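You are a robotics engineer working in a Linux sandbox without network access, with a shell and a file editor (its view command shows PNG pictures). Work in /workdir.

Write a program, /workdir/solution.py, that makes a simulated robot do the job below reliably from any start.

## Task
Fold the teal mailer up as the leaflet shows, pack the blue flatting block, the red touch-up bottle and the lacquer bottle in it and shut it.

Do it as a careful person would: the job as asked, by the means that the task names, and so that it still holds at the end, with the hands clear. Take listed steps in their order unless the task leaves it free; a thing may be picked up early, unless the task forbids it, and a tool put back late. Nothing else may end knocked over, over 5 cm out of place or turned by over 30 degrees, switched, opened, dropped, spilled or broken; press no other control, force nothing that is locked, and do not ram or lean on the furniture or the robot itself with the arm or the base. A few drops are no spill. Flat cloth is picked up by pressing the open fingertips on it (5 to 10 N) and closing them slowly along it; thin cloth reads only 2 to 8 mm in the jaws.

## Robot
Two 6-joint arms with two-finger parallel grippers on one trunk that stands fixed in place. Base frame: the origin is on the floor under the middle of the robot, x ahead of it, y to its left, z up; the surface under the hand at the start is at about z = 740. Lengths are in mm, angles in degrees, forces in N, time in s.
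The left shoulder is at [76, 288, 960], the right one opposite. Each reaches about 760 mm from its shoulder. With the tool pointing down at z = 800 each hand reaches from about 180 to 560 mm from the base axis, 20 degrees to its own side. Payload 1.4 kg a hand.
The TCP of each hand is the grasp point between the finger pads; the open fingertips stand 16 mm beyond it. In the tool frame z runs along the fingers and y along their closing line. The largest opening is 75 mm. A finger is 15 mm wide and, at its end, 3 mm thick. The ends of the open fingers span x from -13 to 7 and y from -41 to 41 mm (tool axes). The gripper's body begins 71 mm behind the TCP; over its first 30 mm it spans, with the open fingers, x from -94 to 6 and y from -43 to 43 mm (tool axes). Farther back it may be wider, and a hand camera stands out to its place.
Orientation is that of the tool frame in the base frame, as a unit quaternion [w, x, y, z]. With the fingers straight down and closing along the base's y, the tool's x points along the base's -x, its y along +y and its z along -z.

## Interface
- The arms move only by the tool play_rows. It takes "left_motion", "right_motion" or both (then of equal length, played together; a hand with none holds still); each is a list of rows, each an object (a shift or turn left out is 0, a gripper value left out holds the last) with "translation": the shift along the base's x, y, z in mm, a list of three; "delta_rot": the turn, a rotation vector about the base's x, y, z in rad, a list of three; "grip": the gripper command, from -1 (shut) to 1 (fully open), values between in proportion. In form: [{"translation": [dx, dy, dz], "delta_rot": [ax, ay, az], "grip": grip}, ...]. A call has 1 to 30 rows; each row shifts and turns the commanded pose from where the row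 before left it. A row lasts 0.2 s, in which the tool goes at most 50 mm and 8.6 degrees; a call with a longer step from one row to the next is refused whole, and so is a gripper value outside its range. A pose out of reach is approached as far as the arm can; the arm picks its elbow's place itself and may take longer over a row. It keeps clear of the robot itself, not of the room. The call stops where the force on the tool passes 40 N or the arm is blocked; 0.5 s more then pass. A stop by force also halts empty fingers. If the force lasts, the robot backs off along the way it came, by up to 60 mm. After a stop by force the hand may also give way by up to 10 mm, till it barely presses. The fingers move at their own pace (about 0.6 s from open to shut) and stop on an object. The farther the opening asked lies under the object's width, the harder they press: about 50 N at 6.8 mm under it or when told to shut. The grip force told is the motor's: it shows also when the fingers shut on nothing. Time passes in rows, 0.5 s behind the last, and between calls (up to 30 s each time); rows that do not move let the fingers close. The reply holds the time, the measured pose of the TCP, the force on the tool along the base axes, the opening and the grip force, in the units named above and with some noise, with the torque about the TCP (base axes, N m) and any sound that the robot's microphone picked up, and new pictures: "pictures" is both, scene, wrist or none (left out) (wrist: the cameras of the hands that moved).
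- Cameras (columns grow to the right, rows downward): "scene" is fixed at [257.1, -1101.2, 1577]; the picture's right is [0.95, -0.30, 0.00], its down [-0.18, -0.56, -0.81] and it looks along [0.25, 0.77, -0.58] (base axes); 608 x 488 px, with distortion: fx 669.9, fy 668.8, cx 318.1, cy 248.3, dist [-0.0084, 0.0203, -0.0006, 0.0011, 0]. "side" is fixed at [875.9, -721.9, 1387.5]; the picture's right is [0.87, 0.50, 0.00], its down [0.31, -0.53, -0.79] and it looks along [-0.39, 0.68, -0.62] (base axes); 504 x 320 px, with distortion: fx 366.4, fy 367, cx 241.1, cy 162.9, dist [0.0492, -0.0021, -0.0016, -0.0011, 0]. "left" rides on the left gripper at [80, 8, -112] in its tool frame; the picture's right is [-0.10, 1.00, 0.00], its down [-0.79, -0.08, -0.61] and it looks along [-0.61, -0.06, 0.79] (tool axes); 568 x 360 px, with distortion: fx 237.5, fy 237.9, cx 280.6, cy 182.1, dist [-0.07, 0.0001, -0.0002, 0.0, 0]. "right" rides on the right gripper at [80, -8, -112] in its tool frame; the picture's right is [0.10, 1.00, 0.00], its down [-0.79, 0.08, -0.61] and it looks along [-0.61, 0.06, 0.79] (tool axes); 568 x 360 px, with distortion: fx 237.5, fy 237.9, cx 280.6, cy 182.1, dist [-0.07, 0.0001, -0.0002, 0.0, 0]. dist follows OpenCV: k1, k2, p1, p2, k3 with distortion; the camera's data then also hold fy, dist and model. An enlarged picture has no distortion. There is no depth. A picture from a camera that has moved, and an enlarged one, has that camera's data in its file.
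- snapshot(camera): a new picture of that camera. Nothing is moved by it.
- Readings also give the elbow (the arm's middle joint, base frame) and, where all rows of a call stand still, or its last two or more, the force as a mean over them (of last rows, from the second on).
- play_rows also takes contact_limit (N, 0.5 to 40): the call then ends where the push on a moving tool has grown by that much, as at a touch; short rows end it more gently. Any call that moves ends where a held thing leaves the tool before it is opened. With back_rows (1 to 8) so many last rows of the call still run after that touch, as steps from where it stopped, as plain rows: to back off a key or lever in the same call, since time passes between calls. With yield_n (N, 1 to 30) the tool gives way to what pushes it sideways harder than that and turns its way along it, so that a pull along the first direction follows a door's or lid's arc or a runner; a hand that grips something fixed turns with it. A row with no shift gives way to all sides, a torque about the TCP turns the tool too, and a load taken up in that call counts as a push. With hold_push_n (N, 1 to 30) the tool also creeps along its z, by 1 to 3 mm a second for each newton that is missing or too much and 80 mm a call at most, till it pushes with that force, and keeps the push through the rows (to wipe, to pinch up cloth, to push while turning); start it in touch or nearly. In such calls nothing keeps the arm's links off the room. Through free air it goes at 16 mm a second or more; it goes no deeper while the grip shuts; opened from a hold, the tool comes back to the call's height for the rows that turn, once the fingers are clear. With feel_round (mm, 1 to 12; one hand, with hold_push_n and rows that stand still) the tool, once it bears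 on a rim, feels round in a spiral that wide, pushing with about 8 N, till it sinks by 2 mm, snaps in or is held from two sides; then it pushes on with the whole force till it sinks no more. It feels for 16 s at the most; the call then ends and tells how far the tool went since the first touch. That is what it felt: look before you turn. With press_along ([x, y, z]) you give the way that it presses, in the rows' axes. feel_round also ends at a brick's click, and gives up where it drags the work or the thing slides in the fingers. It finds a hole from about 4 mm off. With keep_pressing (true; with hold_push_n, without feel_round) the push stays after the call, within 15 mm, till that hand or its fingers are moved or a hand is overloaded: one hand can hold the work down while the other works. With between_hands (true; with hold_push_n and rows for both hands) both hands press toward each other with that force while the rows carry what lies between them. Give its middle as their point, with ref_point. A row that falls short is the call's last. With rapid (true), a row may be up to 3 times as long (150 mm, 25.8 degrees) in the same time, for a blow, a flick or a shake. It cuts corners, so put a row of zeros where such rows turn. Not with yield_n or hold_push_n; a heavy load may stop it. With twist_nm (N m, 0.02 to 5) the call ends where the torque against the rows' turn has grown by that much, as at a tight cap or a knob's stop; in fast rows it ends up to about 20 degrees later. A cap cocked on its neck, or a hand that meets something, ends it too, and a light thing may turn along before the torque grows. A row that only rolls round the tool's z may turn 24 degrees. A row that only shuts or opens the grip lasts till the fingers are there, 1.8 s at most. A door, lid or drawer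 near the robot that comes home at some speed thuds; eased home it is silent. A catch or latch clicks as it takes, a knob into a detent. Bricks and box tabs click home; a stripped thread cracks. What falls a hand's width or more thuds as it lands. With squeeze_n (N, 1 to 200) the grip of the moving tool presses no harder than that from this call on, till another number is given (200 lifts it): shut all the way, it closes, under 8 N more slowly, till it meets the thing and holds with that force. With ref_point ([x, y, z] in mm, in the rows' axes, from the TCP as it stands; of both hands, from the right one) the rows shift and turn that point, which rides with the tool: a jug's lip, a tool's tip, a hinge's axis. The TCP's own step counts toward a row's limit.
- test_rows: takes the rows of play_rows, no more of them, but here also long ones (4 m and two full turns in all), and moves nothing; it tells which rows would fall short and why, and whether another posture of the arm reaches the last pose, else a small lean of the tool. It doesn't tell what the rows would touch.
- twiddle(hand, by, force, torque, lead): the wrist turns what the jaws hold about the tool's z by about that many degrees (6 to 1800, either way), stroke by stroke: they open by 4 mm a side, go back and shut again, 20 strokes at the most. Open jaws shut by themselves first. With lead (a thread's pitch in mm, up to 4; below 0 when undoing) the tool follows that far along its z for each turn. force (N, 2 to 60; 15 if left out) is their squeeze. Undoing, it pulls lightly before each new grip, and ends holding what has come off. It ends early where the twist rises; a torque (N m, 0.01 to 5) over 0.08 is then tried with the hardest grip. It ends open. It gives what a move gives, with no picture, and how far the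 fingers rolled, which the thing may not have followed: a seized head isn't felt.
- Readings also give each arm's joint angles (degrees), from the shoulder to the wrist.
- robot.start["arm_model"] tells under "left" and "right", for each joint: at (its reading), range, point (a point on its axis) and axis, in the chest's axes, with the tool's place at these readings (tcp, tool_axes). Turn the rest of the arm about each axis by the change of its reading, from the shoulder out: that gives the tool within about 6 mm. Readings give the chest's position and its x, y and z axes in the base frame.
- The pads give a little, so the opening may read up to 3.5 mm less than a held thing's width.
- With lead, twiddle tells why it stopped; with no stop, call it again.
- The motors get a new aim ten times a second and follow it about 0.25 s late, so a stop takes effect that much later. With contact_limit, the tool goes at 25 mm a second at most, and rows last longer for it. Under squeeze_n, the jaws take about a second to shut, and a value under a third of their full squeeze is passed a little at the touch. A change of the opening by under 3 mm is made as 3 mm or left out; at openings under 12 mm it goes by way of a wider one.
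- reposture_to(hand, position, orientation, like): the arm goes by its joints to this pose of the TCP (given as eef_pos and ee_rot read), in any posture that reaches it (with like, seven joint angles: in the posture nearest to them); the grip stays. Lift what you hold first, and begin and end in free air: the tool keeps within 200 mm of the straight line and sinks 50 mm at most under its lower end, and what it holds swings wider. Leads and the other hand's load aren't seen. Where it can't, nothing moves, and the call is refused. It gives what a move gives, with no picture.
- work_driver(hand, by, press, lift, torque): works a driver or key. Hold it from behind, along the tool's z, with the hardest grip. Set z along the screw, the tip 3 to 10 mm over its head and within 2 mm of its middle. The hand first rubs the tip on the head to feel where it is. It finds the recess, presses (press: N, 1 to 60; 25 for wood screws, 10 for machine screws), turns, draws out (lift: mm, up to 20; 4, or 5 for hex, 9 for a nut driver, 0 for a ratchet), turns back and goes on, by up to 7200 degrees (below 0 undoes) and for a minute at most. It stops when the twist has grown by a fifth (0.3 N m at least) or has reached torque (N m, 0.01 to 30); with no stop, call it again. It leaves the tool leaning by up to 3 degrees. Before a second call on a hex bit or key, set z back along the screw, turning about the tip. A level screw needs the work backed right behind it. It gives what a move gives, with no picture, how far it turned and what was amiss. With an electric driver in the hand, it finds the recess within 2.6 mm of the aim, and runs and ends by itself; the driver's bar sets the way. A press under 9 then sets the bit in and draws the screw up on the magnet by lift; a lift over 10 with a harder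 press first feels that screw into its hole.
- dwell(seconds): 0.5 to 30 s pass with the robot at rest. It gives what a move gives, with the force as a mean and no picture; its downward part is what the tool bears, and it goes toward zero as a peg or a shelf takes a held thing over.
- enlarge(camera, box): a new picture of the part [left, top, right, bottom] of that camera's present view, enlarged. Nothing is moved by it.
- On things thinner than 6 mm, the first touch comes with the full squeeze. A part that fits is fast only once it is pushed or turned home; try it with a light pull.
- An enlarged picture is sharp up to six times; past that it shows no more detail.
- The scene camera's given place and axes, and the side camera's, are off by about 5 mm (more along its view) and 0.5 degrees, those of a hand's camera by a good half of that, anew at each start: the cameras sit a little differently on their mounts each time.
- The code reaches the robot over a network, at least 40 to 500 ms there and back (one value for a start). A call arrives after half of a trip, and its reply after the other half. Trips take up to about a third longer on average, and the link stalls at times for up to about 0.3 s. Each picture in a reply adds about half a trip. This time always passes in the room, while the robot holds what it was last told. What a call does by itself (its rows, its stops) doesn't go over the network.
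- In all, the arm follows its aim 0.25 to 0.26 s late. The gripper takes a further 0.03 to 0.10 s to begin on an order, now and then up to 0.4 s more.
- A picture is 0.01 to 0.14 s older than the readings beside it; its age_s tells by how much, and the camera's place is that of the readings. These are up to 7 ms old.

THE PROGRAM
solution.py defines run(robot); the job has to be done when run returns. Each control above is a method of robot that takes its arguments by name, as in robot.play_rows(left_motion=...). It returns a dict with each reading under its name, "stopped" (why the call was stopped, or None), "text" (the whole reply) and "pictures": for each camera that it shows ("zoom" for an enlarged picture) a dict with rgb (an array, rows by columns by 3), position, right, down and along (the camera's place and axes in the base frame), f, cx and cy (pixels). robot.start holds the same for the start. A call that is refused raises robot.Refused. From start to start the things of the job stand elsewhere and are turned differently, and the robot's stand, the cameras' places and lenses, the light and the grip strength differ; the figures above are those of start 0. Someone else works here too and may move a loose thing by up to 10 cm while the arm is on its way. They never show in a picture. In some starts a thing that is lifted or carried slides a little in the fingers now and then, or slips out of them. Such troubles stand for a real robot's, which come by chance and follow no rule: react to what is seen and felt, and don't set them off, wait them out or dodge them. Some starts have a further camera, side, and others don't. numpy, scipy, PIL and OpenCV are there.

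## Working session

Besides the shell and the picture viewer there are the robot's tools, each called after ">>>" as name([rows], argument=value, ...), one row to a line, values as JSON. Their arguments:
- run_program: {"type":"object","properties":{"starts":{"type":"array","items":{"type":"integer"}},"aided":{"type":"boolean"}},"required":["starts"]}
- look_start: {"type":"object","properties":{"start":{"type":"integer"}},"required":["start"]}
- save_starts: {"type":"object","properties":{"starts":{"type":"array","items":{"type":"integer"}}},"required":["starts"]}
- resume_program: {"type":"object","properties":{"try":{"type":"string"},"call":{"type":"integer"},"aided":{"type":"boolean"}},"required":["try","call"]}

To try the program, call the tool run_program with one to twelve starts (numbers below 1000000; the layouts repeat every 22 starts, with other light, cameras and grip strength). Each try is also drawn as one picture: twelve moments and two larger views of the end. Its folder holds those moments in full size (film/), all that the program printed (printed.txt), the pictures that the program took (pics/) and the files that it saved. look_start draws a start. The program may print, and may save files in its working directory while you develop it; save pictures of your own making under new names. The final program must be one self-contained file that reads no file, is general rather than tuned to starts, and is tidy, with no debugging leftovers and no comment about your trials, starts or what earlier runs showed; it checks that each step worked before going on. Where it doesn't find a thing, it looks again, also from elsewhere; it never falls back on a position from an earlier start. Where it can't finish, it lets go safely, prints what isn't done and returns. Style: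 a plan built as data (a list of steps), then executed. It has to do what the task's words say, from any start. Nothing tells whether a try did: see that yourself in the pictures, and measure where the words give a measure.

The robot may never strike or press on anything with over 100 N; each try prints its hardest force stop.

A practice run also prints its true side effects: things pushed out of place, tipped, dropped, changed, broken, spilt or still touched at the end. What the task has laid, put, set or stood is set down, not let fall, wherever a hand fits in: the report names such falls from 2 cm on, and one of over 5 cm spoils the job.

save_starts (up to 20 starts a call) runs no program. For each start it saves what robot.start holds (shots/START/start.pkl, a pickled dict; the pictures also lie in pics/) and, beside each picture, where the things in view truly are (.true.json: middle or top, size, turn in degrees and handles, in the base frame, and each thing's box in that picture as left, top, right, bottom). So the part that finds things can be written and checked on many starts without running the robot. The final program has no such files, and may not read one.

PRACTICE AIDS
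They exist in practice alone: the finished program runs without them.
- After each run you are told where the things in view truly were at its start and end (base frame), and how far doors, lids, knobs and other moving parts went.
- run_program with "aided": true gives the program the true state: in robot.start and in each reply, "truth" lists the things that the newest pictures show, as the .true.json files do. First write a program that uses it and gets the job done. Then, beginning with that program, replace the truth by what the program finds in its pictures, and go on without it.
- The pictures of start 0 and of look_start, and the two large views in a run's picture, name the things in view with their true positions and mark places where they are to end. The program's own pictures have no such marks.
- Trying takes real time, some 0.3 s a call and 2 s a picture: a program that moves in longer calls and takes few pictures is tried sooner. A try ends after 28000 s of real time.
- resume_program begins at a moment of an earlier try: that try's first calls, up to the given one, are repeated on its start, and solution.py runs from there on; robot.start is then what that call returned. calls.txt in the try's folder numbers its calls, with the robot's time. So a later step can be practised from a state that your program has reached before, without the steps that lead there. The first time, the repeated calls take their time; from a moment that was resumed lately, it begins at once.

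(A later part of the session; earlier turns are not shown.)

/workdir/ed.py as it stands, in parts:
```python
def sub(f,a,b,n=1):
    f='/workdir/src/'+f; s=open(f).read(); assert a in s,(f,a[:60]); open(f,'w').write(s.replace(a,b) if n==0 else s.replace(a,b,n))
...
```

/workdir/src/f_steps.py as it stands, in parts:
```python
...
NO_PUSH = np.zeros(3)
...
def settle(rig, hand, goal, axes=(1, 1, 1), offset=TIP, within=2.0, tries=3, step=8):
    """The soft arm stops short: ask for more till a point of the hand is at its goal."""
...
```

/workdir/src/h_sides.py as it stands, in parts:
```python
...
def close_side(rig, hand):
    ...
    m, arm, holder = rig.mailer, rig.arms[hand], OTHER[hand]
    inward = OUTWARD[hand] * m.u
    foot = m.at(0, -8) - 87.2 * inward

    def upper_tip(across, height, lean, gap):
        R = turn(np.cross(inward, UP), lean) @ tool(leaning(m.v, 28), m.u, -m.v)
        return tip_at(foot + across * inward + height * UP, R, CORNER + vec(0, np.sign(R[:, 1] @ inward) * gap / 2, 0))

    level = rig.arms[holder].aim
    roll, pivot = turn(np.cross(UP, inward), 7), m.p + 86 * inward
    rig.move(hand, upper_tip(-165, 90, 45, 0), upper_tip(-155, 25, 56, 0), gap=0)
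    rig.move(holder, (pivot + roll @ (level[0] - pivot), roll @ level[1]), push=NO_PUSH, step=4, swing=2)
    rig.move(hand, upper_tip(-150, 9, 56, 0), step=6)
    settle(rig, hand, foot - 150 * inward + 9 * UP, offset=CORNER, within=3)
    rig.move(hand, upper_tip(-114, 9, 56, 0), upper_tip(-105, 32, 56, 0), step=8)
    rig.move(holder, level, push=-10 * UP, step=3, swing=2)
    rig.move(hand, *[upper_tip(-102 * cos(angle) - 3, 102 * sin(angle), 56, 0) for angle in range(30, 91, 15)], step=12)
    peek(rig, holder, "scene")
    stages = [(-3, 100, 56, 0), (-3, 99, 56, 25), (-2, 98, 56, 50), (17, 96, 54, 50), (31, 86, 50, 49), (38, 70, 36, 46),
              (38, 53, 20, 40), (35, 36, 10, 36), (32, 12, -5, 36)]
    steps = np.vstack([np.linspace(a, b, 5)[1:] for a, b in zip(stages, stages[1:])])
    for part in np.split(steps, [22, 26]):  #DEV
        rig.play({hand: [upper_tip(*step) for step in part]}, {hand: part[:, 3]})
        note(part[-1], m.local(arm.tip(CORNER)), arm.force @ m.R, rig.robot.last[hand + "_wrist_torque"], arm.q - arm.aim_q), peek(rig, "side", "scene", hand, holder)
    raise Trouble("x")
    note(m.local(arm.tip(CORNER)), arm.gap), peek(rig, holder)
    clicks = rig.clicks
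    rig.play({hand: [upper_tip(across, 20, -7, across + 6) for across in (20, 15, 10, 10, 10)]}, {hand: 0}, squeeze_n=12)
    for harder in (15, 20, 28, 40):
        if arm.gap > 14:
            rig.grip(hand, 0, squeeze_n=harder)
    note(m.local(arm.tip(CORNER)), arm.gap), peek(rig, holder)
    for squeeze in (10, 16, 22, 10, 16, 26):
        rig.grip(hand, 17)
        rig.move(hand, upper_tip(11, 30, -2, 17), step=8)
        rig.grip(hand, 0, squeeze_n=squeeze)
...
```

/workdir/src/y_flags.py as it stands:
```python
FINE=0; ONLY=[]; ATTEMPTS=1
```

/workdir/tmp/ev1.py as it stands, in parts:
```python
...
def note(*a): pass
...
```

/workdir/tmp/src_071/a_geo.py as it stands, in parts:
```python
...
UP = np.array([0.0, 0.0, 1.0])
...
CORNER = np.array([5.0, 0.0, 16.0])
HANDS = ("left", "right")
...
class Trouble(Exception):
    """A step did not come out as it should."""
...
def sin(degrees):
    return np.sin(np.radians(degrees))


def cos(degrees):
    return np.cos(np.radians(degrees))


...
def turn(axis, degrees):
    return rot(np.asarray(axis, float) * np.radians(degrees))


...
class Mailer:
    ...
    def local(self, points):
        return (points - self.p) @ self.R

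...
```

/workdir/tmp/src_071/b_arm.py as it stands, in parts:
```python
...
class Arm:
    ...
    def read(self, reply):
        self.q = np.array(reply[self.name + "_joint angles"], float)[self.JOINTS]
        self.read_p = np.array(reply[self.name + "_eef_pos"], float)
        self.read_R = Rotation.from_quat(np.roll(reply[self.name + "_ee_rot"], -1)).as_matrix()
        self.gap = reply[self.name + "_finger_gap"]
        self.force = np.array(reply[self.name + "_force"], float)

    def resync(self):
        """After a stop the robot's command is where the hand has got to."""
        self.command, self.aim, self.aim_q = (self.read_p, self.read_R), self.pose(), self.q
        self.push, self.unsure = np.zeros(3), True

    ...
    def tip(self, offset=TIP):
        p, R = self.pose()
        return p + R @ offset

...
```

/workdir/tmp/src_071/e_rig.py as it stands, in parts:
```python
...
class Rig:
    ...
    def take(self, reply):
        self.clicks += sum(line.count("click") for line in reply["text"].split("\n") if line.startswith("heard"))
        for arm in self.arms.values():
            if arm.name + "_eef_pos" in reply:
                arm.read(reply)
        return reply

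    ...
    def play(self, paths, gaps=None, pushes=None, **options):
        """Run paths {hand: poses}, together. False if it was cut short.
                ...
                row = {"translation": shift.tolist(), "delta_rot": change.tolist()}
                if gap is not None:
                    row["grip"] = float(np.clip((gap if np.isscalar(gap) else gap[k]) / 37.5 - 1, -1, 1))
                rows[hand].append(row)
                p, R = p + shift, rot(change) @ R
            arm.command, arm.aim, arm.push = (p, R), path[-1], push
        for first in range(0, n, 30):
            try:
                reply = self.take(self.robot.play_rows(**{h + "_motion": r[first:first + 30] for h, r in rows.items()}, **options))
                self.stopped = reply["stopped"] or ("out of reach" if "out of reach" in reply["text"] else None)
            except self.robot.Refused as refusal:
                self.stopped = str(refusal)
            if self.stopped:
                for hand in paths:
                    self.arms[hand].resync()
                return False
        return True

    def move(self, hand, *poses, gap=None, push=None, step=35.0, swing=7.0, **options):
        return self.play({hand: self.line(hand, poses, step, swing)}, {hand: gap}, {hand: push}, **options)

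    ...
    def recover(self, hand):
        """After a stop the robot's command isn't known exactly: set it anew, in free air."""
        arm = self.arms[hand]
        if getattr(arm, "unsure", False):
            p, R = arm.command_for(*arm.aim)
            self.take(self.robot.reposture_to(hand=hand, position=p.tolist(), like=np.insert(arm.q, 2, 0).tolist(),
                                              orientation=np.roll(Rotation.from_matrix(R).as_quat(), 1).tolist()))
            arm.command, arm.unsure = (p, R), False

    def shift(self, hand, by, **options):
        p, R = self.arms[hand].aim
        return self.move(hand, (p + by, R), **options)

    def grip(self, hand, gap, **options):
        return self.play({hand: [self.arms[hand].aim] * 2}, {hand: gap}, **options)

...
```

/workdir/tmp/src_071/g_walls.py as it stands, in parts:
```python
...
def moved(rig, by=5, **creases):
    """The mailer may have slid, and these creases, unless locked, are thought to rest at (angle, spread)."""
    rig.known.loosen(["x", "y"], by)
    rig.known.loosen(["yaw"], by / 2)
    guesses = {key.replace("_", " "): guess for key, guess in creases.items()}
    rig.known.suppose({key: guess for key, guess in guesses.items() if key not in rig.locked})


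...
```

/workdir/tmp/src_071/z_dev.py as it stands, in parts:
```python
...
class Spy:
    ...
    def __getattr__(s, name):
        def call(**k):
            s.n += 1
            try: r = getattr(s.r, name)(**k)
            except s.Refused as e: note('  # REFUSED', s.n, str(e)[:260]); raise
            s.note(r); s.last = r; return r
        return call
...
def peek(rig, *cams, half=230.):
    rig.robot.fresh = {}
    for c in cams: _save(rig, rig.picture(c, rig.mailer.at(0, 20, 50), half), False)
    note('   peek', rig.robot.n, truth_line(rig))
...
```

>>> resume_program(try="071_start0", call=422, aided=true)

```text
start 0: the program ran to its end; ended at 911 s after 38 calls; force stops 0; side effects: none; picture: runs/073_start0/film.png
truly, at the start (base frame, mm): teal mailer middle [500.0, -141.0, 741.0], turned -15.0 degrees; blue flatting block middle [496.0, -311.0, 750.0], turned -150.0 degrees; teal mailer inside top [501.0, -137.0, 743.0], turned -15.0 degrees; red touch-up bottle middle [708.0, 124.0, 760.0], turned 0.0 degrees; lacquer bottle middle [380.0, 35.0, 760.0], turned -9.0 degrees; teal mailer left front ear middle [379.0, -191.0, 741.0], turned to -0.0 degrees (shut 90.0, open 0.0); teal mailer left wall top middle [351.0, -101.0, 741.0], turned to -0.0 degrees (shut 90.0, open 0.0); teal mailer left outer wall middle [386.0, -110.0, 741.0], turned to -0.0 degrees (shut 90.0, open 0.0); teal mailer left inner wall middle [318.0, -92.0, 741.0], turned to -0.0 degrees (shut 90.0, open 0.0); teal mailer left lid wing middle [447.0, 40.0, 741.0], turned to 0.0 degrees (shut 90.0, open 0.0); teal mailer front wall middle [479.0, -219.0, 741.0], turned to 0.0 degrees (shut 90.0, open 0.0); teal mailer left back ear middle [421.0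, -37.0, 741.0], turned to 0.0 degrees (shut 90.0, open 0.0); teal mailer lid middle [542.0, 15.0, 741.0], turned to -0.0 degrees (shut 90.0, open 0.0); teal mailer tuck flap middle [562.0, 88.0, 741.0], turned to -0.0 degrees (shut 90.0, open 0.0); teal mailer back wall middle [522.0, -62.0, 741.0], turned to -0.0 degrees (shut 90.0, open 0.0); teal mailer right front ear middle [580.0, -245.0, 741.0], turned to -0.0 degrees (shut 90.0, open 0.0)
truly, at the end (base frame, mm): teal mailer middle [419.0, -16.0, 741.0], turned -100.0 degrees; blue flatting block middle [596.0, -342.0, 750.0], turned 175.0 degrees; teal mailer inside top [423.0, -17.0, 743.0], turned -100.0 degrees; red touch-up bottle middle [590.0, 426.0, 760.0], turned 29.0 degrees; lacquer bottle middle [394.0, 431.0, 760.0], turned 56.0 degrees; teal mailer right lid wing middle [452.0, -121.0, 853.0], turned to 0.3 degrees (shut 90.0, open 0.0); teal mailer left wall top middle [440.0, 108.0, 795.0], turned to 57.7 degrees (shut 90.0, open 0.0); teal mailer right wall top middle [405.0, -97.0, 806.0], turned to 90.8 degrees (shut 90.0, open 0.0); teal mailer left inner wall middle [436.0, 84.0, 820.0], turned to 29.1 degrees (shut 90.0, open 0.0); teal mailer right outer wall middle [404.0, -101.0, 774.0], turned to 89.6 degrees (shut 90.0, open 0.0); teal mailer right inner wall middle [405.0, -94.0, 775.0], turned to 88.6 degrees (shut 90.0, open 0.0); teal mailer left lid wing middle [485.0, 72.0, 853.0], turned to 0.7 degrees (shut 90.0, open 0.0); teal mailer left outer wall middle [436.0, 89.0, 767.0], turned to 50.9 degrees (shut 90.0, open 0.0); teal mailer left front ear middle [406.0, 71.0, 772.0], turned to 86.8 degrees (shut 90.0, open 0.0); teal mailer left back ear middle [460.0, 61.0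, 773.0], turned to 89.8 degrees (shut 90.0, open 0.0); teal mailer tuck flap middle [468.0, -24.0, 930.0], turned to 1.1 degrees (shut 90.0, open 0.0)
truly, parts that move: teal mailer left front ear turns from 90 (shut) to 0 (open) degrees: -0 at the start, -0 to 90 on the way, 86.8 at the end; teal mailer left wall top turns from 90 (shut) to 0 (open) degrees: -0 at the start, -0 to 98.8 on the way, 57.7 at the end; teal mailer left outer wall turns from 90 (shut) to 0 (open) degrees: -0 at the start, -0 to 90.4 on the way, 50.9 at the end; teal mailer left inner wall turns from 90 (shut) to 0 (open) degrees: -0 at the start, -0 to 54.5 on the way, 29.1 at the end; teal mailer left lid wing turns from 90 (shut) to 0 (open) degrees: 0 at the start, 0 to 0.8 on the way, 0.7 at the end; teal mailer front wall turns from 90 (shut) to 0 (open) degrees: 0 at the start, 0 to 90.6 on the way, 90.6 at the end; teal mailer left back ear turns from 90 (shut) to 0 (open) degrees: 0 at the start, 0 to 94.9 on the way, 89.8 at the end; teal mailer lid turns from 90 (shut) to 0 (open) degrees: -0 at the start, -0 to 1.6 on the way, 1.4 at the end
Could not fold the left side wall up and lock it: x
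```

```bash
cd /workdir; W=200 ./sh 073_start0 "-- close_side" 24
```

```text
-- close_side [left] 427
peek 436 [416, -15] y-99 back=89 front=90 LI=5 LO=83 LT=6
[38. 61.5 28. 43. ] [-66.7 -2.4 57.5] [-0.6 0.8 1.3] [-0.04 0.03 0.02] [-0.4 -0.4 -0.1 -0.8 -0.7 0.3]
peek 441 [416, -15] y-99 back=89 front=90 LI=9 lid=2
[36.5 44.5 15. 38. ] [-71.3 3. 53.6] [-3.8 -1.9 3.5] [-0.55 0.06 0.18] [-1.2 -1.5 -0.3 -0.2 -0.5 1.7]
peek 446 [418, -17] y-100 back=89 front=90 LI=16 LT=99
[32. 12. -5. 36.] [-63.9 2.3 24.4] [-0.3 0.1 2.1] [-0.09 -0.03 0.00] [-0. -1.1 -0.4 -1.6 -0.6 0.6]
peek 451 [423, -22] y-102 back=88 front=91 LI=54 LT=98
FAILED 451 [close_side] Trouble('x') 
```

```bash
cd /workdir; W=230 ./sh 071_start0 "FAILED" 12; awk '$1>=488 && $1<=512' runs/071_start0/trace.txt | cut -c1-170 | grep -v _dev_look;  W=200 ./sh 071_start5 "FAILED 5" 8
```

```text
FAILED 492 [close_side] Trouble("the left wall's tab would not click into the floor") 
look 506 [0.79 0.73 0.31] [449.2 22.5 -94.4] front=88 back=89 lid=4 LFE=81 LO=51 LT=53 LI=50 | true [457, 16] y-96 front=90 LI=40 LO=50 LT=58 lid=2
-- hold_front [right] 506
pinch 0.00
FAILED 512 [hold_front pinch] Trouble('the right hand missed the front wall') 
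look 524 [0.79 0.44 0.61] [438.2 17.1 -99.7] front=87 back=88 lid=4 LFE=81 LO=51 LT=54 LI=50 | true [446, 12] y-101 front=89 LI=40 LO=49 LT=58 lid=2
-- hold_front [right] 524
pinch 0.00
FAILED 530 [hold_front pinch] Trouble('the right hand missed the front wall') 
488 close_side l tip[-66 4 21] aim[-84 -4 23] g19 F[-1 0 28] | r tip[ 36 -42 36] aim[ 26 -49 37] g2 F[-1 2 -3]
489 close_side l tip[-66 4 21] aim[-84 -4 23] g19 F[-1 0 28] | r tip[ 36 -42 36] aim[ 26 -49 37] g2 F[-1 2 -3]
490 close_side l tip[-68 15 34] aim[-84 -4 23] g19 F[-1 -2 10] | r tip[ 36 -42 36] aim[ 26 -49 37] g2 F[ 3 -1 3]
491 close_side l tip[-81 17 37] aim[-98 -4 23] g30 F[0 1 1] | r tip[ 22 -42 36] aim[ 12 -49 37] g2 F[ 0 -1 1]
492 shift l tip[-94 -19 70] aim[-81 7 102] g30 F[1 2 0] | r tip[ 19 -45 37] aim[ 12 -49 37] g2 F[-1 -1 0]
493 back_off l tip[-94 -20 70] aim[-81 7 102] g30 F[-1 1 0] | r tip[ 19 -45 37] aim[ 12 -49 37] g2 F[ 0 1 -1]
494 back_off l tip[-95 -21 70] aim[-81 7 102] g60 F[0 1 0] | r tip[ 20 -45 37] aim[ 12 -49 37] g2 F[0 0 0]
495 shift l tip[-98 -58 130] aim[-84 -30 162] g60 F[1 1 0] | r tip[ 20 -45 37] aim[ 12 -49 37] g2 F[0 0 0]
496 shift l tip[-178 -69 160] aim[-163 -40 192] g60 F[0 1 1] | r tip[ 20 -45 37] aim[ 12 -49 37] g2 F[0 1 0]
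497 back_off l tip[-345 -188 172] aim[-333 -157 204] g60 F[ 1 -2 -2] | r tip[ 20 -45 37] aim[ 12 -49 37] g2 F[0 0 1]
498 back_off l tip[-333 -157 204] aim[-333 -157 204] g60 F[-1 -1 0] | r tip[ 20 -45 37] aim[ 12 -49 37] g2 F[ 0 0 -1]
499 back_off l tip[-333 -157 204] aim[-333 -157 204] g60 F[0 0 0] | r tip[-12 -16 68] aim[ 12 -49 37] g2 F[ 0 0 -2]
500 back_off l tip[-333 -156 204] aim[-333 -157 204] g60 F[ 0 -1 0] | r tip[-13 -15 69] aim[ 12 -49 37] g32 F[ 0 -1 0]
501 shift l tip[-333 -156 204] aim[-333 -157 204] g60 F[ 1 0 -1] | r tip[-16 -13 146] aim[ 12 -49 112] g32 F[ 0 1 -1]
502 back_off l tip[-333 -156 204] aim[-333 -157 204] g60 F[1 0 0] | r tip[296 -36 240] aim[322 -74 204] g32 F[0 1 0]
503 achieve l tip[-103 -82 202] aim[-102 -81 202] g60 F[ 0 0 -1] | r tip[ 91 -31 243] aim[117 -69 202] g32 F[-1 1 1]
507 hold_front l tip[ -61 -118 203] aim[ -60 -118 202] g60 F[ 0 -1 1] | r tip[ -1 -14 151] aim[ 26 -50 112] g40 F[ 2 -3 -1]
508 hold_front l tip[ -60 -119 203] aim[ -60 -118 202] g60 F[0 0 0] | r tip[ -2 -13 77] aim[ 26 -50 37] g40 F[2 0 0]
509 shift l tip[ -60 -118 203] aim[ -60 -118 202] g60 F[ 0 -1 0] | r tip[ 7 -23 63] aim[ 35 -63 24] g40 F[0 0 0]
510 shift l tip[ -60 -118 203] aim[ -60 -118 202] g60 F[ 0 -1 -1] | r tip[ 13 -33 54] aim[ 44 -76 12] g40 F[0 1 1]
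511 shift l tip[ -60 -118 203] aim[ -60 -118 202] g60 F[ 0 -1 0] | r tip[ 15 -40 52] aim[ 53 -88 0] g40 F[-2 4 2]
512 hold_front l tip[ -60 -118 203] aim[ -60 -118 202] g60 F[0 0 0] | r tip[ -1 -11 78] aim[ 26 -49 37] g0 F[0 0 0]
FAILED 594 [close_side] Trouble("the right wall's tab would not click into the floor") 
look 608 [0.82 0.76 0.12] [427.7 -54.5 -92.1] front=81 back=79 LFE=73 LBE=96 RFE=78 RBE=79 RO=3 RT=7 RI=30 | true [425, -74] y-95 front=83 RBE=77 RFE=77 RI=2 RO=4
-- hold_front [left] 608
pinch 0.00
FAILED 614 [hold_front pinch] Trouble('the left hand missed the front wall') 
```

```bash
cd /workdir; grep -h "  # " runs/07[01]*/log.txt runs/06[6-9]*/log.txt | grep -v "heard" | sed -E 's/^  # [0-9]+ //; s/[0-9]+/N/g' | sort | uniq -c | sort -rn | cut -c1-330 | head -20; awk '$1>=728 && $1<=737' runs/071_start17/trace.txt | cut -c1-170;  awk '$1>=551 && $1<=594' runs/071_start5/trace.txt | cut -c1-170 | head -0; grep "stopped" runs/071_start5/log.txt | cut -c1-100;
```

```text
728 trace l tip[-7 61 29] aim[-7 59 33] g0 F[0 0 0] | r tip[-15 -14 93] aim[ -7 -22 74] g43 F[0 0 4]
729 straddle l tip[-7 62 29] aim[-7 59 33] g0 F[-1 0 0] | r tip[-16 -17 88] aim[ -5 -30 63] g42 F[ 1 -1 0]
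730 trace l tip[-7 62 29] aim[-7 59 33] g0 F[-1 0 0] | r tip[-16 -17 88] aim[-16 -17 88] g42 F[ 1 -1 0]
731 straddle l tip[-7 62 29] aim[-7 59 33] g0 F[ 1 0 -1] | r tip[-18 -20 74] aim[ -2 -42 55] g51 F[0 1 4]
732 trace l tip[-7 62 29] aim[-7 59 33] g0 F[ 1 0 -1] | r tip[-18 -20 74] aim[ -2 -42 55] g51 F[0 1 4]
733 straddle l tip[-7 62 29] aim[-7 59 33] g0 F[0 0 0] | r tip[-14 -33 73] aim[ 0 -55 57] g61 F[1 1 4]
734 trace l tip[-7 62 29] aim[-7 59 33] g0 F[0 0 0] | r tip[-14 -33 73] aim[ 0 -55 57] g61 F[1 1 4]
735 straddle l tip[-7 62 29] aim[-7 59 33] g0 F[ 0 -1 0] | r tip[-14 -35 72] aim[ 0 -59 55] g64 F[0 2 5]
736 trace l tip[-7 62 29] aim[-7 59 33] g0 F[ 0 -1 0] | r tip[-14 -35 72] aim[ 0 -59 55] g64 F[0 2 5]
737 shut_lid l tip[-7 62 29] aim[-7 59 33] g0 F[0 0 0] | r tip[-13 -36 70] aim[ 0 -59 55] g64 F[-1 1 11]
# 236 stopped in row 2 (right hand): the force on the tool passed its limit at 40 N (the readings ar
# 468 stopped in row 1 (right hand): the force on the tool passed its limit at 41 N (the readings ar
# 495 stopped in row 1 (right hand): the force on the tool passed its limit at 42 N (the readings ar
# 566 stopped in row 1 (right hand): the force on the tool passed its limit at 41 N (the readings ar
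```

```bash
cd /workdir; grep -ah "  # " runs/07[01]*/log.txt runs/06[6-9]*/log.txt | grep -av "heard" | sed -E 's/^  # [0-9]+ //; s/[0-9]+/N/g' | sort | uniq -c | sort -rn | cut -c1-330 | head -20; grep -a "  # 729\|  # 451" runs/071_start{17,0}/log.txt
```

```text
(no output)
```

```bash
cd /workdir; grep -h "^# " runs/07[01]*/log.txt runs/06[6-9]*/log.txt | grep -v "heard" | sed -E 's/^# [0-9]+ //; s/[0-9]+/N/g' | sort | uniq -c | sort -rn | cut -c1-330 | head -14; sed -i 's/^            s.note(r); s.last = r; return r/            s.note(r); s.last = r; return r/' src/z_dev.py
```

```text
     12 stopped in row N (right hand): the held thing left the tool; the commanded pose is now the measured one
     11 stopped in row N (right hand): the force on the tool passed its limit at N N (the readings are from after the stop); the commanded pose is now the measured one
      9 stopped in row N (left hand): the arm was blocked; the commanded pose is now the measured one
      6 right hand out of reach, approached as far as the arm can: row N (row N: the arm would meet the robot's body; short by N.N mm and N.N degrees)
      3 right hand out of reach, approached as far as the arm can: row N (row N: joint N at its end (N is at the shoulder); short by N.N mm and N.N degrees)
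      3 left hand out of reach, approached as far as the arm can: row N (row N: the arm would meet the robot's body; short by N.N mm and N.N degrees)
      3 left hand out of reach, approached as far as the arm can: row N (row N: the arm can't take that pose from this posture; short by N.N mm and N.N degrees)
      2 right hand out of reach, approached as far as the arm can: row N (row N: the arm is stretched; short by N.N mm and N.N degrees)
      2 right hand out of reach, approached as far as the arm can: row N (row N: the arm can't take that pose from this posture; short by N.N mm and N.N degrees)
      2 left hand out of reach, approached as far as the arm can: row N (row N: the arm would meet the other arm; short by N.N mm and N.N degrees)
      2 left hand out of reach, approached as far as the arm can: row N (row N: joint N at its end (N is at the shoulder); short by N.N mm and N.N degrees)
      1 stopped in row N (right hand): the arm was blocked; the commanded pose is now the measured one
      1 stopped in row N (right hand): the arm was blocked (hand on something outside); the commanded pose is now the measured one
      1 stopped in row N (left hand): the held thing left the tool; the commanded pose is now the measured one
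```

```bash
cd /workdir; python - <<'E'
exec(open('/workdir/ed.py').read())
sub('e_rig.py','''            try:
                reply = self.take(self.robot.play_rows(**{h + "_motion": r[first:first + 30] for h, r in rows.items()}, **options))
                self.stopped = reply["stopped"] or ("out of reach" if "out of reach" in reply["text"] else None)
            except self.robot.Refused as refusal:
                self.stopped = str(refusal)
            if self.stopped:
                for hand in paths:
                    self.arms[hand].resync()
                return False
''','''            reply = self.take(self.robot.play_rows(**{h + "_motion": r[first:first + 30] for h, r in rows.items()}, **options))
            self.stopped = reply["stopped"] or ("out of reach" if "out of reach" in reply["text"] else None)
            if self.stopped:
                for hand in HANDS if reply["stopped"] else paths:
                    self.arms[hand].resync()
                return False
''')
sub('e_rig.py','''        if getattr(arm, "unsure", False):
''','''        if arm.unsure or np.linalg.norm(arm.read_p - arm.command[0]) > 16:
''')
sub('h_sides.py','''    level = rig.arms[holder].aim
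    roll, pivot = turn(np.cross(UP, inward), 7), m.p + 86 * inward
    rig.move(hand, upper_tip(-165, 90, 45, 0), upper_tip(-155, 25, 56, 0), gap=0)
    rig.move(holder, (pivot + roll @ (level[0] - pivot), roll @ level[1]), push=NO_PUSH, step=4, swing=2)
    rig.move(hand, upper_tip(-150, 9, 56, 0), step=6)
    settle(rig, hand, foot - 150 * inward + 9 * UP, offset=CORNER, within=3)
    rig.move(hand, upper_tip(-114, 9, 56, 0), upper_tip(-105, 32, 56, 0), step=8)
    rig.move(holder, level, push=-10 * UP, step=3, swing=2)
    rig.move(hand, *[upper_tip(-102 * cos(angle) - 3, 102 * sin(angle), 56, 0) for angle in range(30, 91, 15)], step=12)
    peek(rig, holder, "scene")
    stages = [(-3, 100, 56, 0), (-3, 99, 56, 25), (-2, 98, 56, 50), (17, 96, 54, 50), (31, 86, 50, 49), (38, 70, 36, 46),
              (38, 53, 20, 40), (35, 36, 10, 36), (32, 12, -5, 36)]
''','''    if m[f"{hand} outer"] > 25:
        stages = [(-95, 72, 56, 52), (-55, 72, 56, 52), (-15, 76, 56, 52), (17, 92, 55, 54)]
        rig.move(hand, upper_tip(-120, 150, 45, 52), upper_tip(*stages[0]), gap=52)
    else:
        level = rig.arms[holder].aim
        roll, pivot = turn(np.cross(UP, inward), 7), m.p + 86 * inward
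        rig.move(hand, upper_tip(-165, 90, 45, 0), upper_tip(-155, 25, 56, 0), gap=0)
        rig.move(holder, (pivot + roll @ (level[0] - pivot), roll @ level[1]), push=NO_PUSH, step=4, swing=2)
        rig.move(hand, upper_tip(-150, 9, 56, 0), step=6)
        settle(rig, hand, foot - 150 * inward + 9 * UP, offset=CORNER, within=3)
        rig.move(hand, upper_tip(-112, 9, 56, 0), upper_tip(-106, 32, 56, 0), step=8)
        rig.move(holder, level, push=-10 * UP, step=3, swing=2)
        rig.move(hand, *[upper_tip(-108 * cos(angle) - 3, 108 * sin(angle), 56, 0) for angle in range(30, 91, 15)], step=12)
        peek(rig, "scene")
        stages = [(-3, 108, 56, 0), (-3, 108, 56, 28), (-2, 108, 56, 55), (18, 106, 55, 55)]
    stages += [(32, 96, 53, 55), (42, 80, 44, 58), (45, 60, 30, 54), (41, 43, 19, 45), (33, 31, 9, 35), (24, 21, 0, 27)]
''')
sub('h_sides.py','''    for part in np.split(steps, [22, 26]):  #DEV
        rig.play({hand: [upper_tip(*step) for step in part]}, {hand: part[:, 3]})
        note(part[-1], m.local(arm.tip(CORNER)), arm.force @ m.R, rig.robot.last[hand + "_wrist_torque"], arm.q - arm.aim_q), peek(rig, "side", "scene", hand, holder)
    raise Trouble("x")
    note(m.local(arm.tip(CORNER)), arm.gap), peek(rig, holder)
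''','''    for part in np.split(steps, 2):
        rig.play({hand: [upper_tip(*step) for step in part]}, {hand: part[:, 3]})
    note(m.local(arm.tip(CORNER)), arm.gap, arm.force @ m.R), peek(rig, "scene")
    if FAIL_ONCE and FAIL_ONCE.pop():  #DEV
        rig.grip(hand, 40); rig.shift(hand, 75 * UP - 10 * m.v, step=15); moved(rig, 3, **{f"{hand} {name}": (50, 10) for name in ("outer", "top", "inner")}); raise Trouble("x")  #DEV
''')
sub('h_sides.py','for across in (20, 15, 10, 10, 10)]','for across in (18, 14, 10, 10, 10)]')
E
echo "FINE=0; ONLY=[]; ATTEMPTS=3; FAIL_ONCE=[1]" > src/y_flags.py; grep -n "Refused\|stopped" src/j_things.py; ./mk.sh 12 071_start0 10; cat tmp/q4.py | head -40
```

```text
137:        return arm.gap > width - 7 and "left the tool" not in (rig.stopped or "")
147:    note("  SLIP", arm.gap, arm.tip(), rig.stopped)
== step 10 fold the left side wall up and lock it call 422
exec(open('/workdir/dry.py').read())
def keep(*a): pass
def truth_of(n): return ''
class F2(Fake):
    def set(s,h,pose,gap=None):
        mg=Fake.set(s,h,pose,gap); a=s.arms[h]
        if mg<s.w[h][0]:
            j=np.minimum(a.q-a.limits[:,0],a.limits[:,1]-a.q).argmin(); s.w[h]=(mg,j,[f.name for f in traceback.extract_stack()][2])
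        return mg
print(ARMS['right'].limits.T)
for yaw in (-90,-98):
  for x in (370,390,410,430):
    out=[]
    for y in (20,0,-20,-40,-60):
        rig=F2.__new__(F2); rig.w={h:(99,) for h in HANDS}
        Fake.__init__(rig,blank(x,y,yaw,front=90,back=90,tuck=45,lid=2,**{f'{h}_{n}':90 for h in HANDS for n in ('outer','top','inner','front_ear','back_ear','wing')})); rig.edge=345; rig.holder=None; rig.quiet=True
        def f(): rig.shares=[1]; fold_wing(rig,'left'); fold_wing(rig,'right'); fold_tuck(rig); back_up(rig); shut_lid(rig)
        f(); out.append(' '.join('%s%3.0f j%d %-6s'%(h[0],w[0],w[1],w[2][-6:]) for h,w in rig.w.items()))
    print(yaw,x,' | '.join(out))
```

>>> resume_program(try="071_start0", call=422, aided=true)

```text
start 0: the program ran to its end; ended at 1164 s after 183 calls; force stops 0; side effects: none; picture: runs/074_start0/film.png
truly, at the start (base frame, mm): teal mailer middle [500.0, -141.0, 741.0], turned -15.0 degrees; blue flatting block middle [496.0, -311.0, 750.0], turned -150.0 degrees; teal mailer inside top [501.0, -137.0, 743.0], turned -15.0 degrees; red touch-up bottle middle [708.0, 124.0, 760.0], turned 0.0 degrees; lacquer bottle middle [380.0, 35.0, 760.0], turned -9.0 degrees; teal mailer left front ear middle [379.0, -191.0, 741.0], turned to -0.0 degrees (shut 90.0, open 0.0); teal mailer left wall top middle [351.0, -101.0, 741.0], turned to -0.0 degrees (shut 90.0, open 0.0); teal mailer left outer wall middle [386.0, -110.0, 741.0], turned to -0.0 degrees (shut 90.0, open 0.0); teal mailer left inner wall middle [318.0, -92.0, 741.0], turned to -0.0 degrees (shut 90.0, open 0.0); teal mailer left lid wing middle [447.0, 40.0, 741.0], turned to 0.0 degrees (shut 90.0, open 0.0); teal mailer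 front wall middle [479.0, -219.0, 741.0], turned to 0.0 degrees (shut 90.0, open 0.0); teal mailer left back ear middle [421.0, -37.0, 741.0], turned to 0.0 degrees (shut 90.0, open 0.0); teal mailer lid middle [542.0, 15.0, 741.0], turned to -0.0 degrees (shut 90.0, open 0.0); teal mailer tuck flap middle [562.0, 88.0, 741.0], turned to -0.0 degrees (shut 90.0, open 0.0); teal mailer back wall middle [522.0, -62.0, 741.0], turned to -0.0 degrees (shut 90.0, open 0.0); teal mailer right front ear middle [580.0, -245.0, 741.0], turned to -0.0 degrees (shut 90.0, open 0.0)
truly, at the end (base frame, mm): teal mailer middle [408.0, -18.0, 741.0], turned -93.0 degrees; blue flatting block middle [596.0, -342.0, 750.0], turned 175.0 degrees; teal mailer inside top [412.0, -18.0, 743.0], turned -93.0 degrees; red touch-up bottle middle [590.0, 426.0, 760.0], turned 29.0 degrees; lacquer bottle middle [394.0, 431.0, 760.0], turned 56.0 degrees; teal mailer right lid wing middle [458.0, -119.0, 853.0], turned to 0.2 degrees (shut 90.0, open 0.0); teal mailer right wall top middle [404.0, -100.0, 807.0], turned to 89.4 degrees (shut 90.0, open 0.0); teal mailer right outer wall middle [404.0, -104.0, 774.0], turned to 89.6 degrees (shut 90.0, open 0.0); teal mailer left wall top middle [413.0, 65.0, 807.0], turned to 82.9 degrees (shut 90.0, open 0.0); teal mailer right inner wall middle [404.0, -97.0, 775.0], turned to 89.9 degrees (shut 90.0, open 0.0); teal mailer left lid wing middle [444.0, 53.0, 856.0], turned to 95.2 degrees (shut 90.0, open 0.0); teal mailer left outer wall middle [413.0, 68.0, 774.0], turned to 89.6 degrees (shut 90.0, open 0.0); teal mailer left inner wall middle [413.0, 61.0, 776.0], turned to 96.4 degrees (shut 90.0, open 0.0); teal mailer left back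 ear middle [441.0, 63.0, 773.0], turned to 89.4 degrees (shut 90.0, open 0.0); teal mailer tuck flap middle [471.0, -21.0, 929.0], turned to 0.6 degrees (shut 90.0, open 0.0); teal mailer lid middle [463.0, -21.0, 854.0], turned to -5.5 degrees (shut 90.0, open 0.0)
truly, parts that move: teal mailer left front ear turns from 90 (shut) to 0 (open) degrees: -0 at the start, -0 to 90.1 on the way, 89.4 at the end; teal mailer left wall top turns from 90 (shut) to 0 (open) degrees: -0 at the start, -0 to 98 on the way, 82.9 at the end; teal mailer left outer wall turns from 90 (shut) to 0 (open) degrees: -0 at the start, -0 to 90.4 on the way, 89.6 at the end; teal mailer left inner wall turns from 90 (shut) to 0 (open) degrees: -0 at the start, -0 to 110.5 on the way, 96.4 at the end; teal mailer left lid wing turns from 90 (shut) to 0 (open) degrees: 0 at the start, 0 to 164.4 on the way, 95.2 at the end; teal mailer front wall turns from 90 (shut) to 0 (open) degrees: 0 at the start, 0 to 90.7 on the way, 89.8 at the end; teal mailer left back ear turns from 90 (shut) to 0 (open) degrees: 0 at the start, 0 to 94.9 on the way, 89.4 at the end; teal mailer lid turns from 90 (shut) to 0 (open) degrees: -0 at the start, -5.5 to 1.6 on the way, -5.5 at the end
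Could not fold the left side wall up and lock it: x
Could not fold the left side wall up and lock it: the left wall's tab would not click into the floor
Could not fold the left side wall up and lock it: the left wall's tab would not click into the floor
```

```bash
cd /workdir; W=200 ./sh 074_start0 "-- close_side" 44
```

```text
-- close_side [left] 426
peek 434 [417, -13] y-99 back=89 front=90 LI=5 LO=83 LT=6
# 436 stopped in row 18 (left hand): the held thing left the tool
[-70.3 2. 33. ] 26.7 [-1.2 0. 0.5]
peek 437 [422, -17] y-102 back=88 front=91 LI=57 LW=8 LT=98
FAILED 439 [close_side] Trouble('x') 
look 454 [0.78 0.80 0.24] [413.7 -8.5 -99.2] front=89 back=87 lid=3 LFE=81 LO=53 LT=47 LI=46 | true [421, -16] y-100 LI=30 LW=8 LO=51 LT=55
-- hold_front [right] 454
pinch 2.3
-- right_back [left] 458
-- close_side [left] 458
[-75.9 -0.1 34.6] 27 [-3.5 -6.6 5.1]
peek 462 [428, -22] y-104 front=90 LI=73 LW=53
[-76.8 2.5 37.3] 10.7
peek 467 [429, -23] y-104 front=90 LI=110 LW=80 LT=70
sq 10 [-77.9 2.7 38.5] 11.9 2.5 [ 0.3 -1.7 2.7]
 8 [-76.2 -0.1 34.5] 10.4 [-4.1 1.8 13.4]
 16 [-75.2 -3.4 31.4] 10.4 [-5.4 1.9 18.7]
 24 [-76.1 -8.6 23.4] 10.4 [-3.8 1.3 23.6]
peek 474 [429, -23] y-104 front=90 LI=109 LW=74 LT=70
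sq 16 [-78.1 1.1 38.1] 9.6 16.1 [-1.7 0.6 1.1]
 8 [-76.5 -0.8 34.7] 9.6 [-3. 0. 15.5]
 16 [-76.4 -4.2 31.1] 9.6 [-3.2 -0.7 19.9]
 24 [-76.2 -9.8 23.7] 9.6 [-1.2 0. 23.6]
peek 482 [430, -23] y-103 front=90 LI=100 LW=74 LT=80
sq 22 [-77.9 2.6 39.2] 9.3 25.7 [-1.7 0.5 1.4]
 8 [-76.6 0.4 35.8] 9.3 [-1.7 1.1 12.5]
 16 [-76. -2.8 33. ] 9.3 [-3. 0.5 18.6]
 24 [-75.8 -8.4 25.2] 9.3 [-4.8 3.4 24.8]
peek 490 [430, -23] y-103 front=90 LI=100 LW=75 LT=80
sq 10 [-77.7 3.2 39.7] 9.6 9.5 [-1.7 -0.1 1.8]
 8 [-76.5 1.2 36.2] 9.6 [-4.5 0.7 14.7]
 16 [-75.8 -3. 32.9] 9.6 [-3.4 0.4 20.9]
 24 [-76. -7.7 25.3] 9.6 [-1.2 -0.2 22.9]
peek 498 [430, -23] y-103 front=90 LI=100 LW=74 LT=80
sq 16 [-77.8 2.9 40. ] 9.6 14.4 [-0.8 -0.8 2. ]
 8 [-76.3 0.6 36.4] 9.6 [-2.8 0.2 13.8]
 16 [-76.6 -4.3 32.1] 9.6 [-1.8 -0.2 19.3]
 24 [-75.1 -7.7 26.6] 9.6 [-1.2 -0.5 24.9]
peek 506 [430, -23] y-103 front=90 LI=100 LW=74 LT=81
sq 26 [-77.9 1. 39.8] 9.3 26.5 [-2.1 -0.8 1.9]
 8 [-76.7 -0.7 36.8] 9.3 [-2.7 0.7 14.8]
 16 [-76.4 -5.2 33.1] 9.3 [-2.8 -0.5 20. ]
 24 [-76.5 -9.8 26. ] 9 [-3.2 0.3 25.7]
peek 514 [430, -23] y-103 front=90 LI=100 LW=75 LT=81
```

```bash
cd /workdir; for f in runs/07[01]_*/log.txt; do echo -n "$(basename $(dirname $f)): "; awk '/^-- /{s=$2 $3} /^sq/{n++} /heard/{printf "%s:%s(%d) ", s, $NF, n} /^-- close/{n=0}' $f; echo; done | cut -c1-200; grep -B3 -A5 heard runs/071_start9/log.txt | grep -v "^look" | sed -E "s/ (LFE|LBE|RFE|RBE|back|front)=[0-9]+//g" | cut -c1-120 | head -24; cat tmp/q5.py | head -30
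```

```text
070_start0: close_side[right]:click(1) close_side[left]:click(0) 
070_start14: close_side[right]:click(2) close_side[left]:click(0) 
070_start17: 
070_start3: close_side[right]:click(0) close_side[left]:click(0) 
070_start6: close_side[right]:click(1) close_side[left]:click(1) 
070_start9: close_side[right]:click(1) 
071_start0: close_side[right]:click(0) 
071_start12: close_side[right]:click(1) close_side[left]:click(1) 
071_start14: close_side[right]:click(1) close_side[left]:click(1) 
071_start17: close_side[right]:click(0) close_side[left]:click(1) 
071_start18: 
071_start5: 
071_start7: close_side[right]:click(1) close_side[left]:click(1) 
071_start9: close_side[right]:click(1) close_side[left]:click(0) 
[80.6 -3.1 23.5] 11.4
peek 368 [398.0, -19.0, 742.0] y-101.0 t0 RI=109 RO=90 RT=71
sq 10 [81. -8.6 29.3] 9.3 11.7 [-0.3 0. -0.2]
# 372 heard: click
 8 [81. -9.6 28.3] 9.3 [-2. -0.8 13.4]
peek 373 [398.0, -19.0, 741.0] y-101.0 t0 RI=101 RO=90 RT=80
== step 9 press the right side wall home call 379
-- let_go [] 379
--
peek 422 [394.0, -19.0, 741.0] y-93.0 t0 LI=52 LO=90 LT=99 RI=85 RO=90 RT=94
[-80.9 -1. 26.6] 10.7
peek 426 [394.0, -19.0, 741.0] y-93.0 t0 LI=108 LO=90 LT=73 RI=85 RO=90 RT=94
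# 429 heard: click
sq 10 [-81.1 -10.5 29.4] 9.0 28.8 [1.1 0.2 0.9]
 8 [-81.2 -11.8 27.1] 9.0 [-1.2 0.7 12.3]
peek 431 [394.0, -19.0, 741.0] y-93.0 t0 LI=100 LO=90 LT=80 RI=85 RO=90 RT=94
== step 11 press the left side wall home call 437
exec(open('/workdir/dry.py').read())
def keep(*a): pass
def truth_of(n): return ''
import io,contextlib,re,sys
class Last(dict):
    def __missing__(s,k): return 0
X,Y,YAW=map(float,sys.argv[1:4]); PAT=sys.argv[4] if len(sys.argv)>4 else 'lump|pitch|body|HAND|cam|rail'
st={}
rig=Fake(blank(X,Y,YAW)); rig.edge=250; rig.holder=None; rig.locked=set(); rig.things=make_things(); rig.clicks=0; rig.robot=type('R',(),{'last':Last()})()
for t,p in zip(rig.things,((590,-335,750),(450,440,760),(560,490,760))): t.p=vec(*p)
def go(f,*a,**new):
    rig.known.x[60:]=blank(X,Y,YAW,**st).state; b=io.StringIO()
    with contextlib.redirect_stdout(b):
        try: f(rig,*a)
        except Trouble as e: pass
    r={}
    for l in b.getvalue().split('\n'):
        if ' mg' not in l: continue
        mg=float(l.split(' mg')[1][:3]); h=l[25]; sub=l[:24].strip().split('>')[-1]
        if mg<8: r[h+':'+sub+':mg']=min(mg,r.get(h+':'+sub+':mg',99))
        for k,v in re.findall(r'(\S+)=(\S+)',l):
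            if re.search(PAT,k): r[h+':'+sub[:5]+':'+k]=min(float(v),r.get(h+':'+sub[:5]+':'+k,99))
    print(f.__name__,a,' '.join('%s=%d'%kv for kv in r.items())); st.update(new)
st.update(front=48,back=48); go(survey); go(fold_front,front=83); go(press_back,back=88)
for h in HANDS:
    go(hold_front,OTHER[h],front=90)
    for w in ('front','back'): go(fold_ear,h,w,**{f'{h}_{w}_ear':88})
for h in HANDS[::-1]:
    go(hold_front,OTHER[h]); go(right_back,h,back=90); go(close_side,h,**{f'{h}_{n}':90 for n in ('outer','top','inner')}); go(let_go); go(seat_side,h)
for h in HANDS: go(hold_front,OTHER[h]); go(fold_wing,h,**{f'{h}_wing':90})
```

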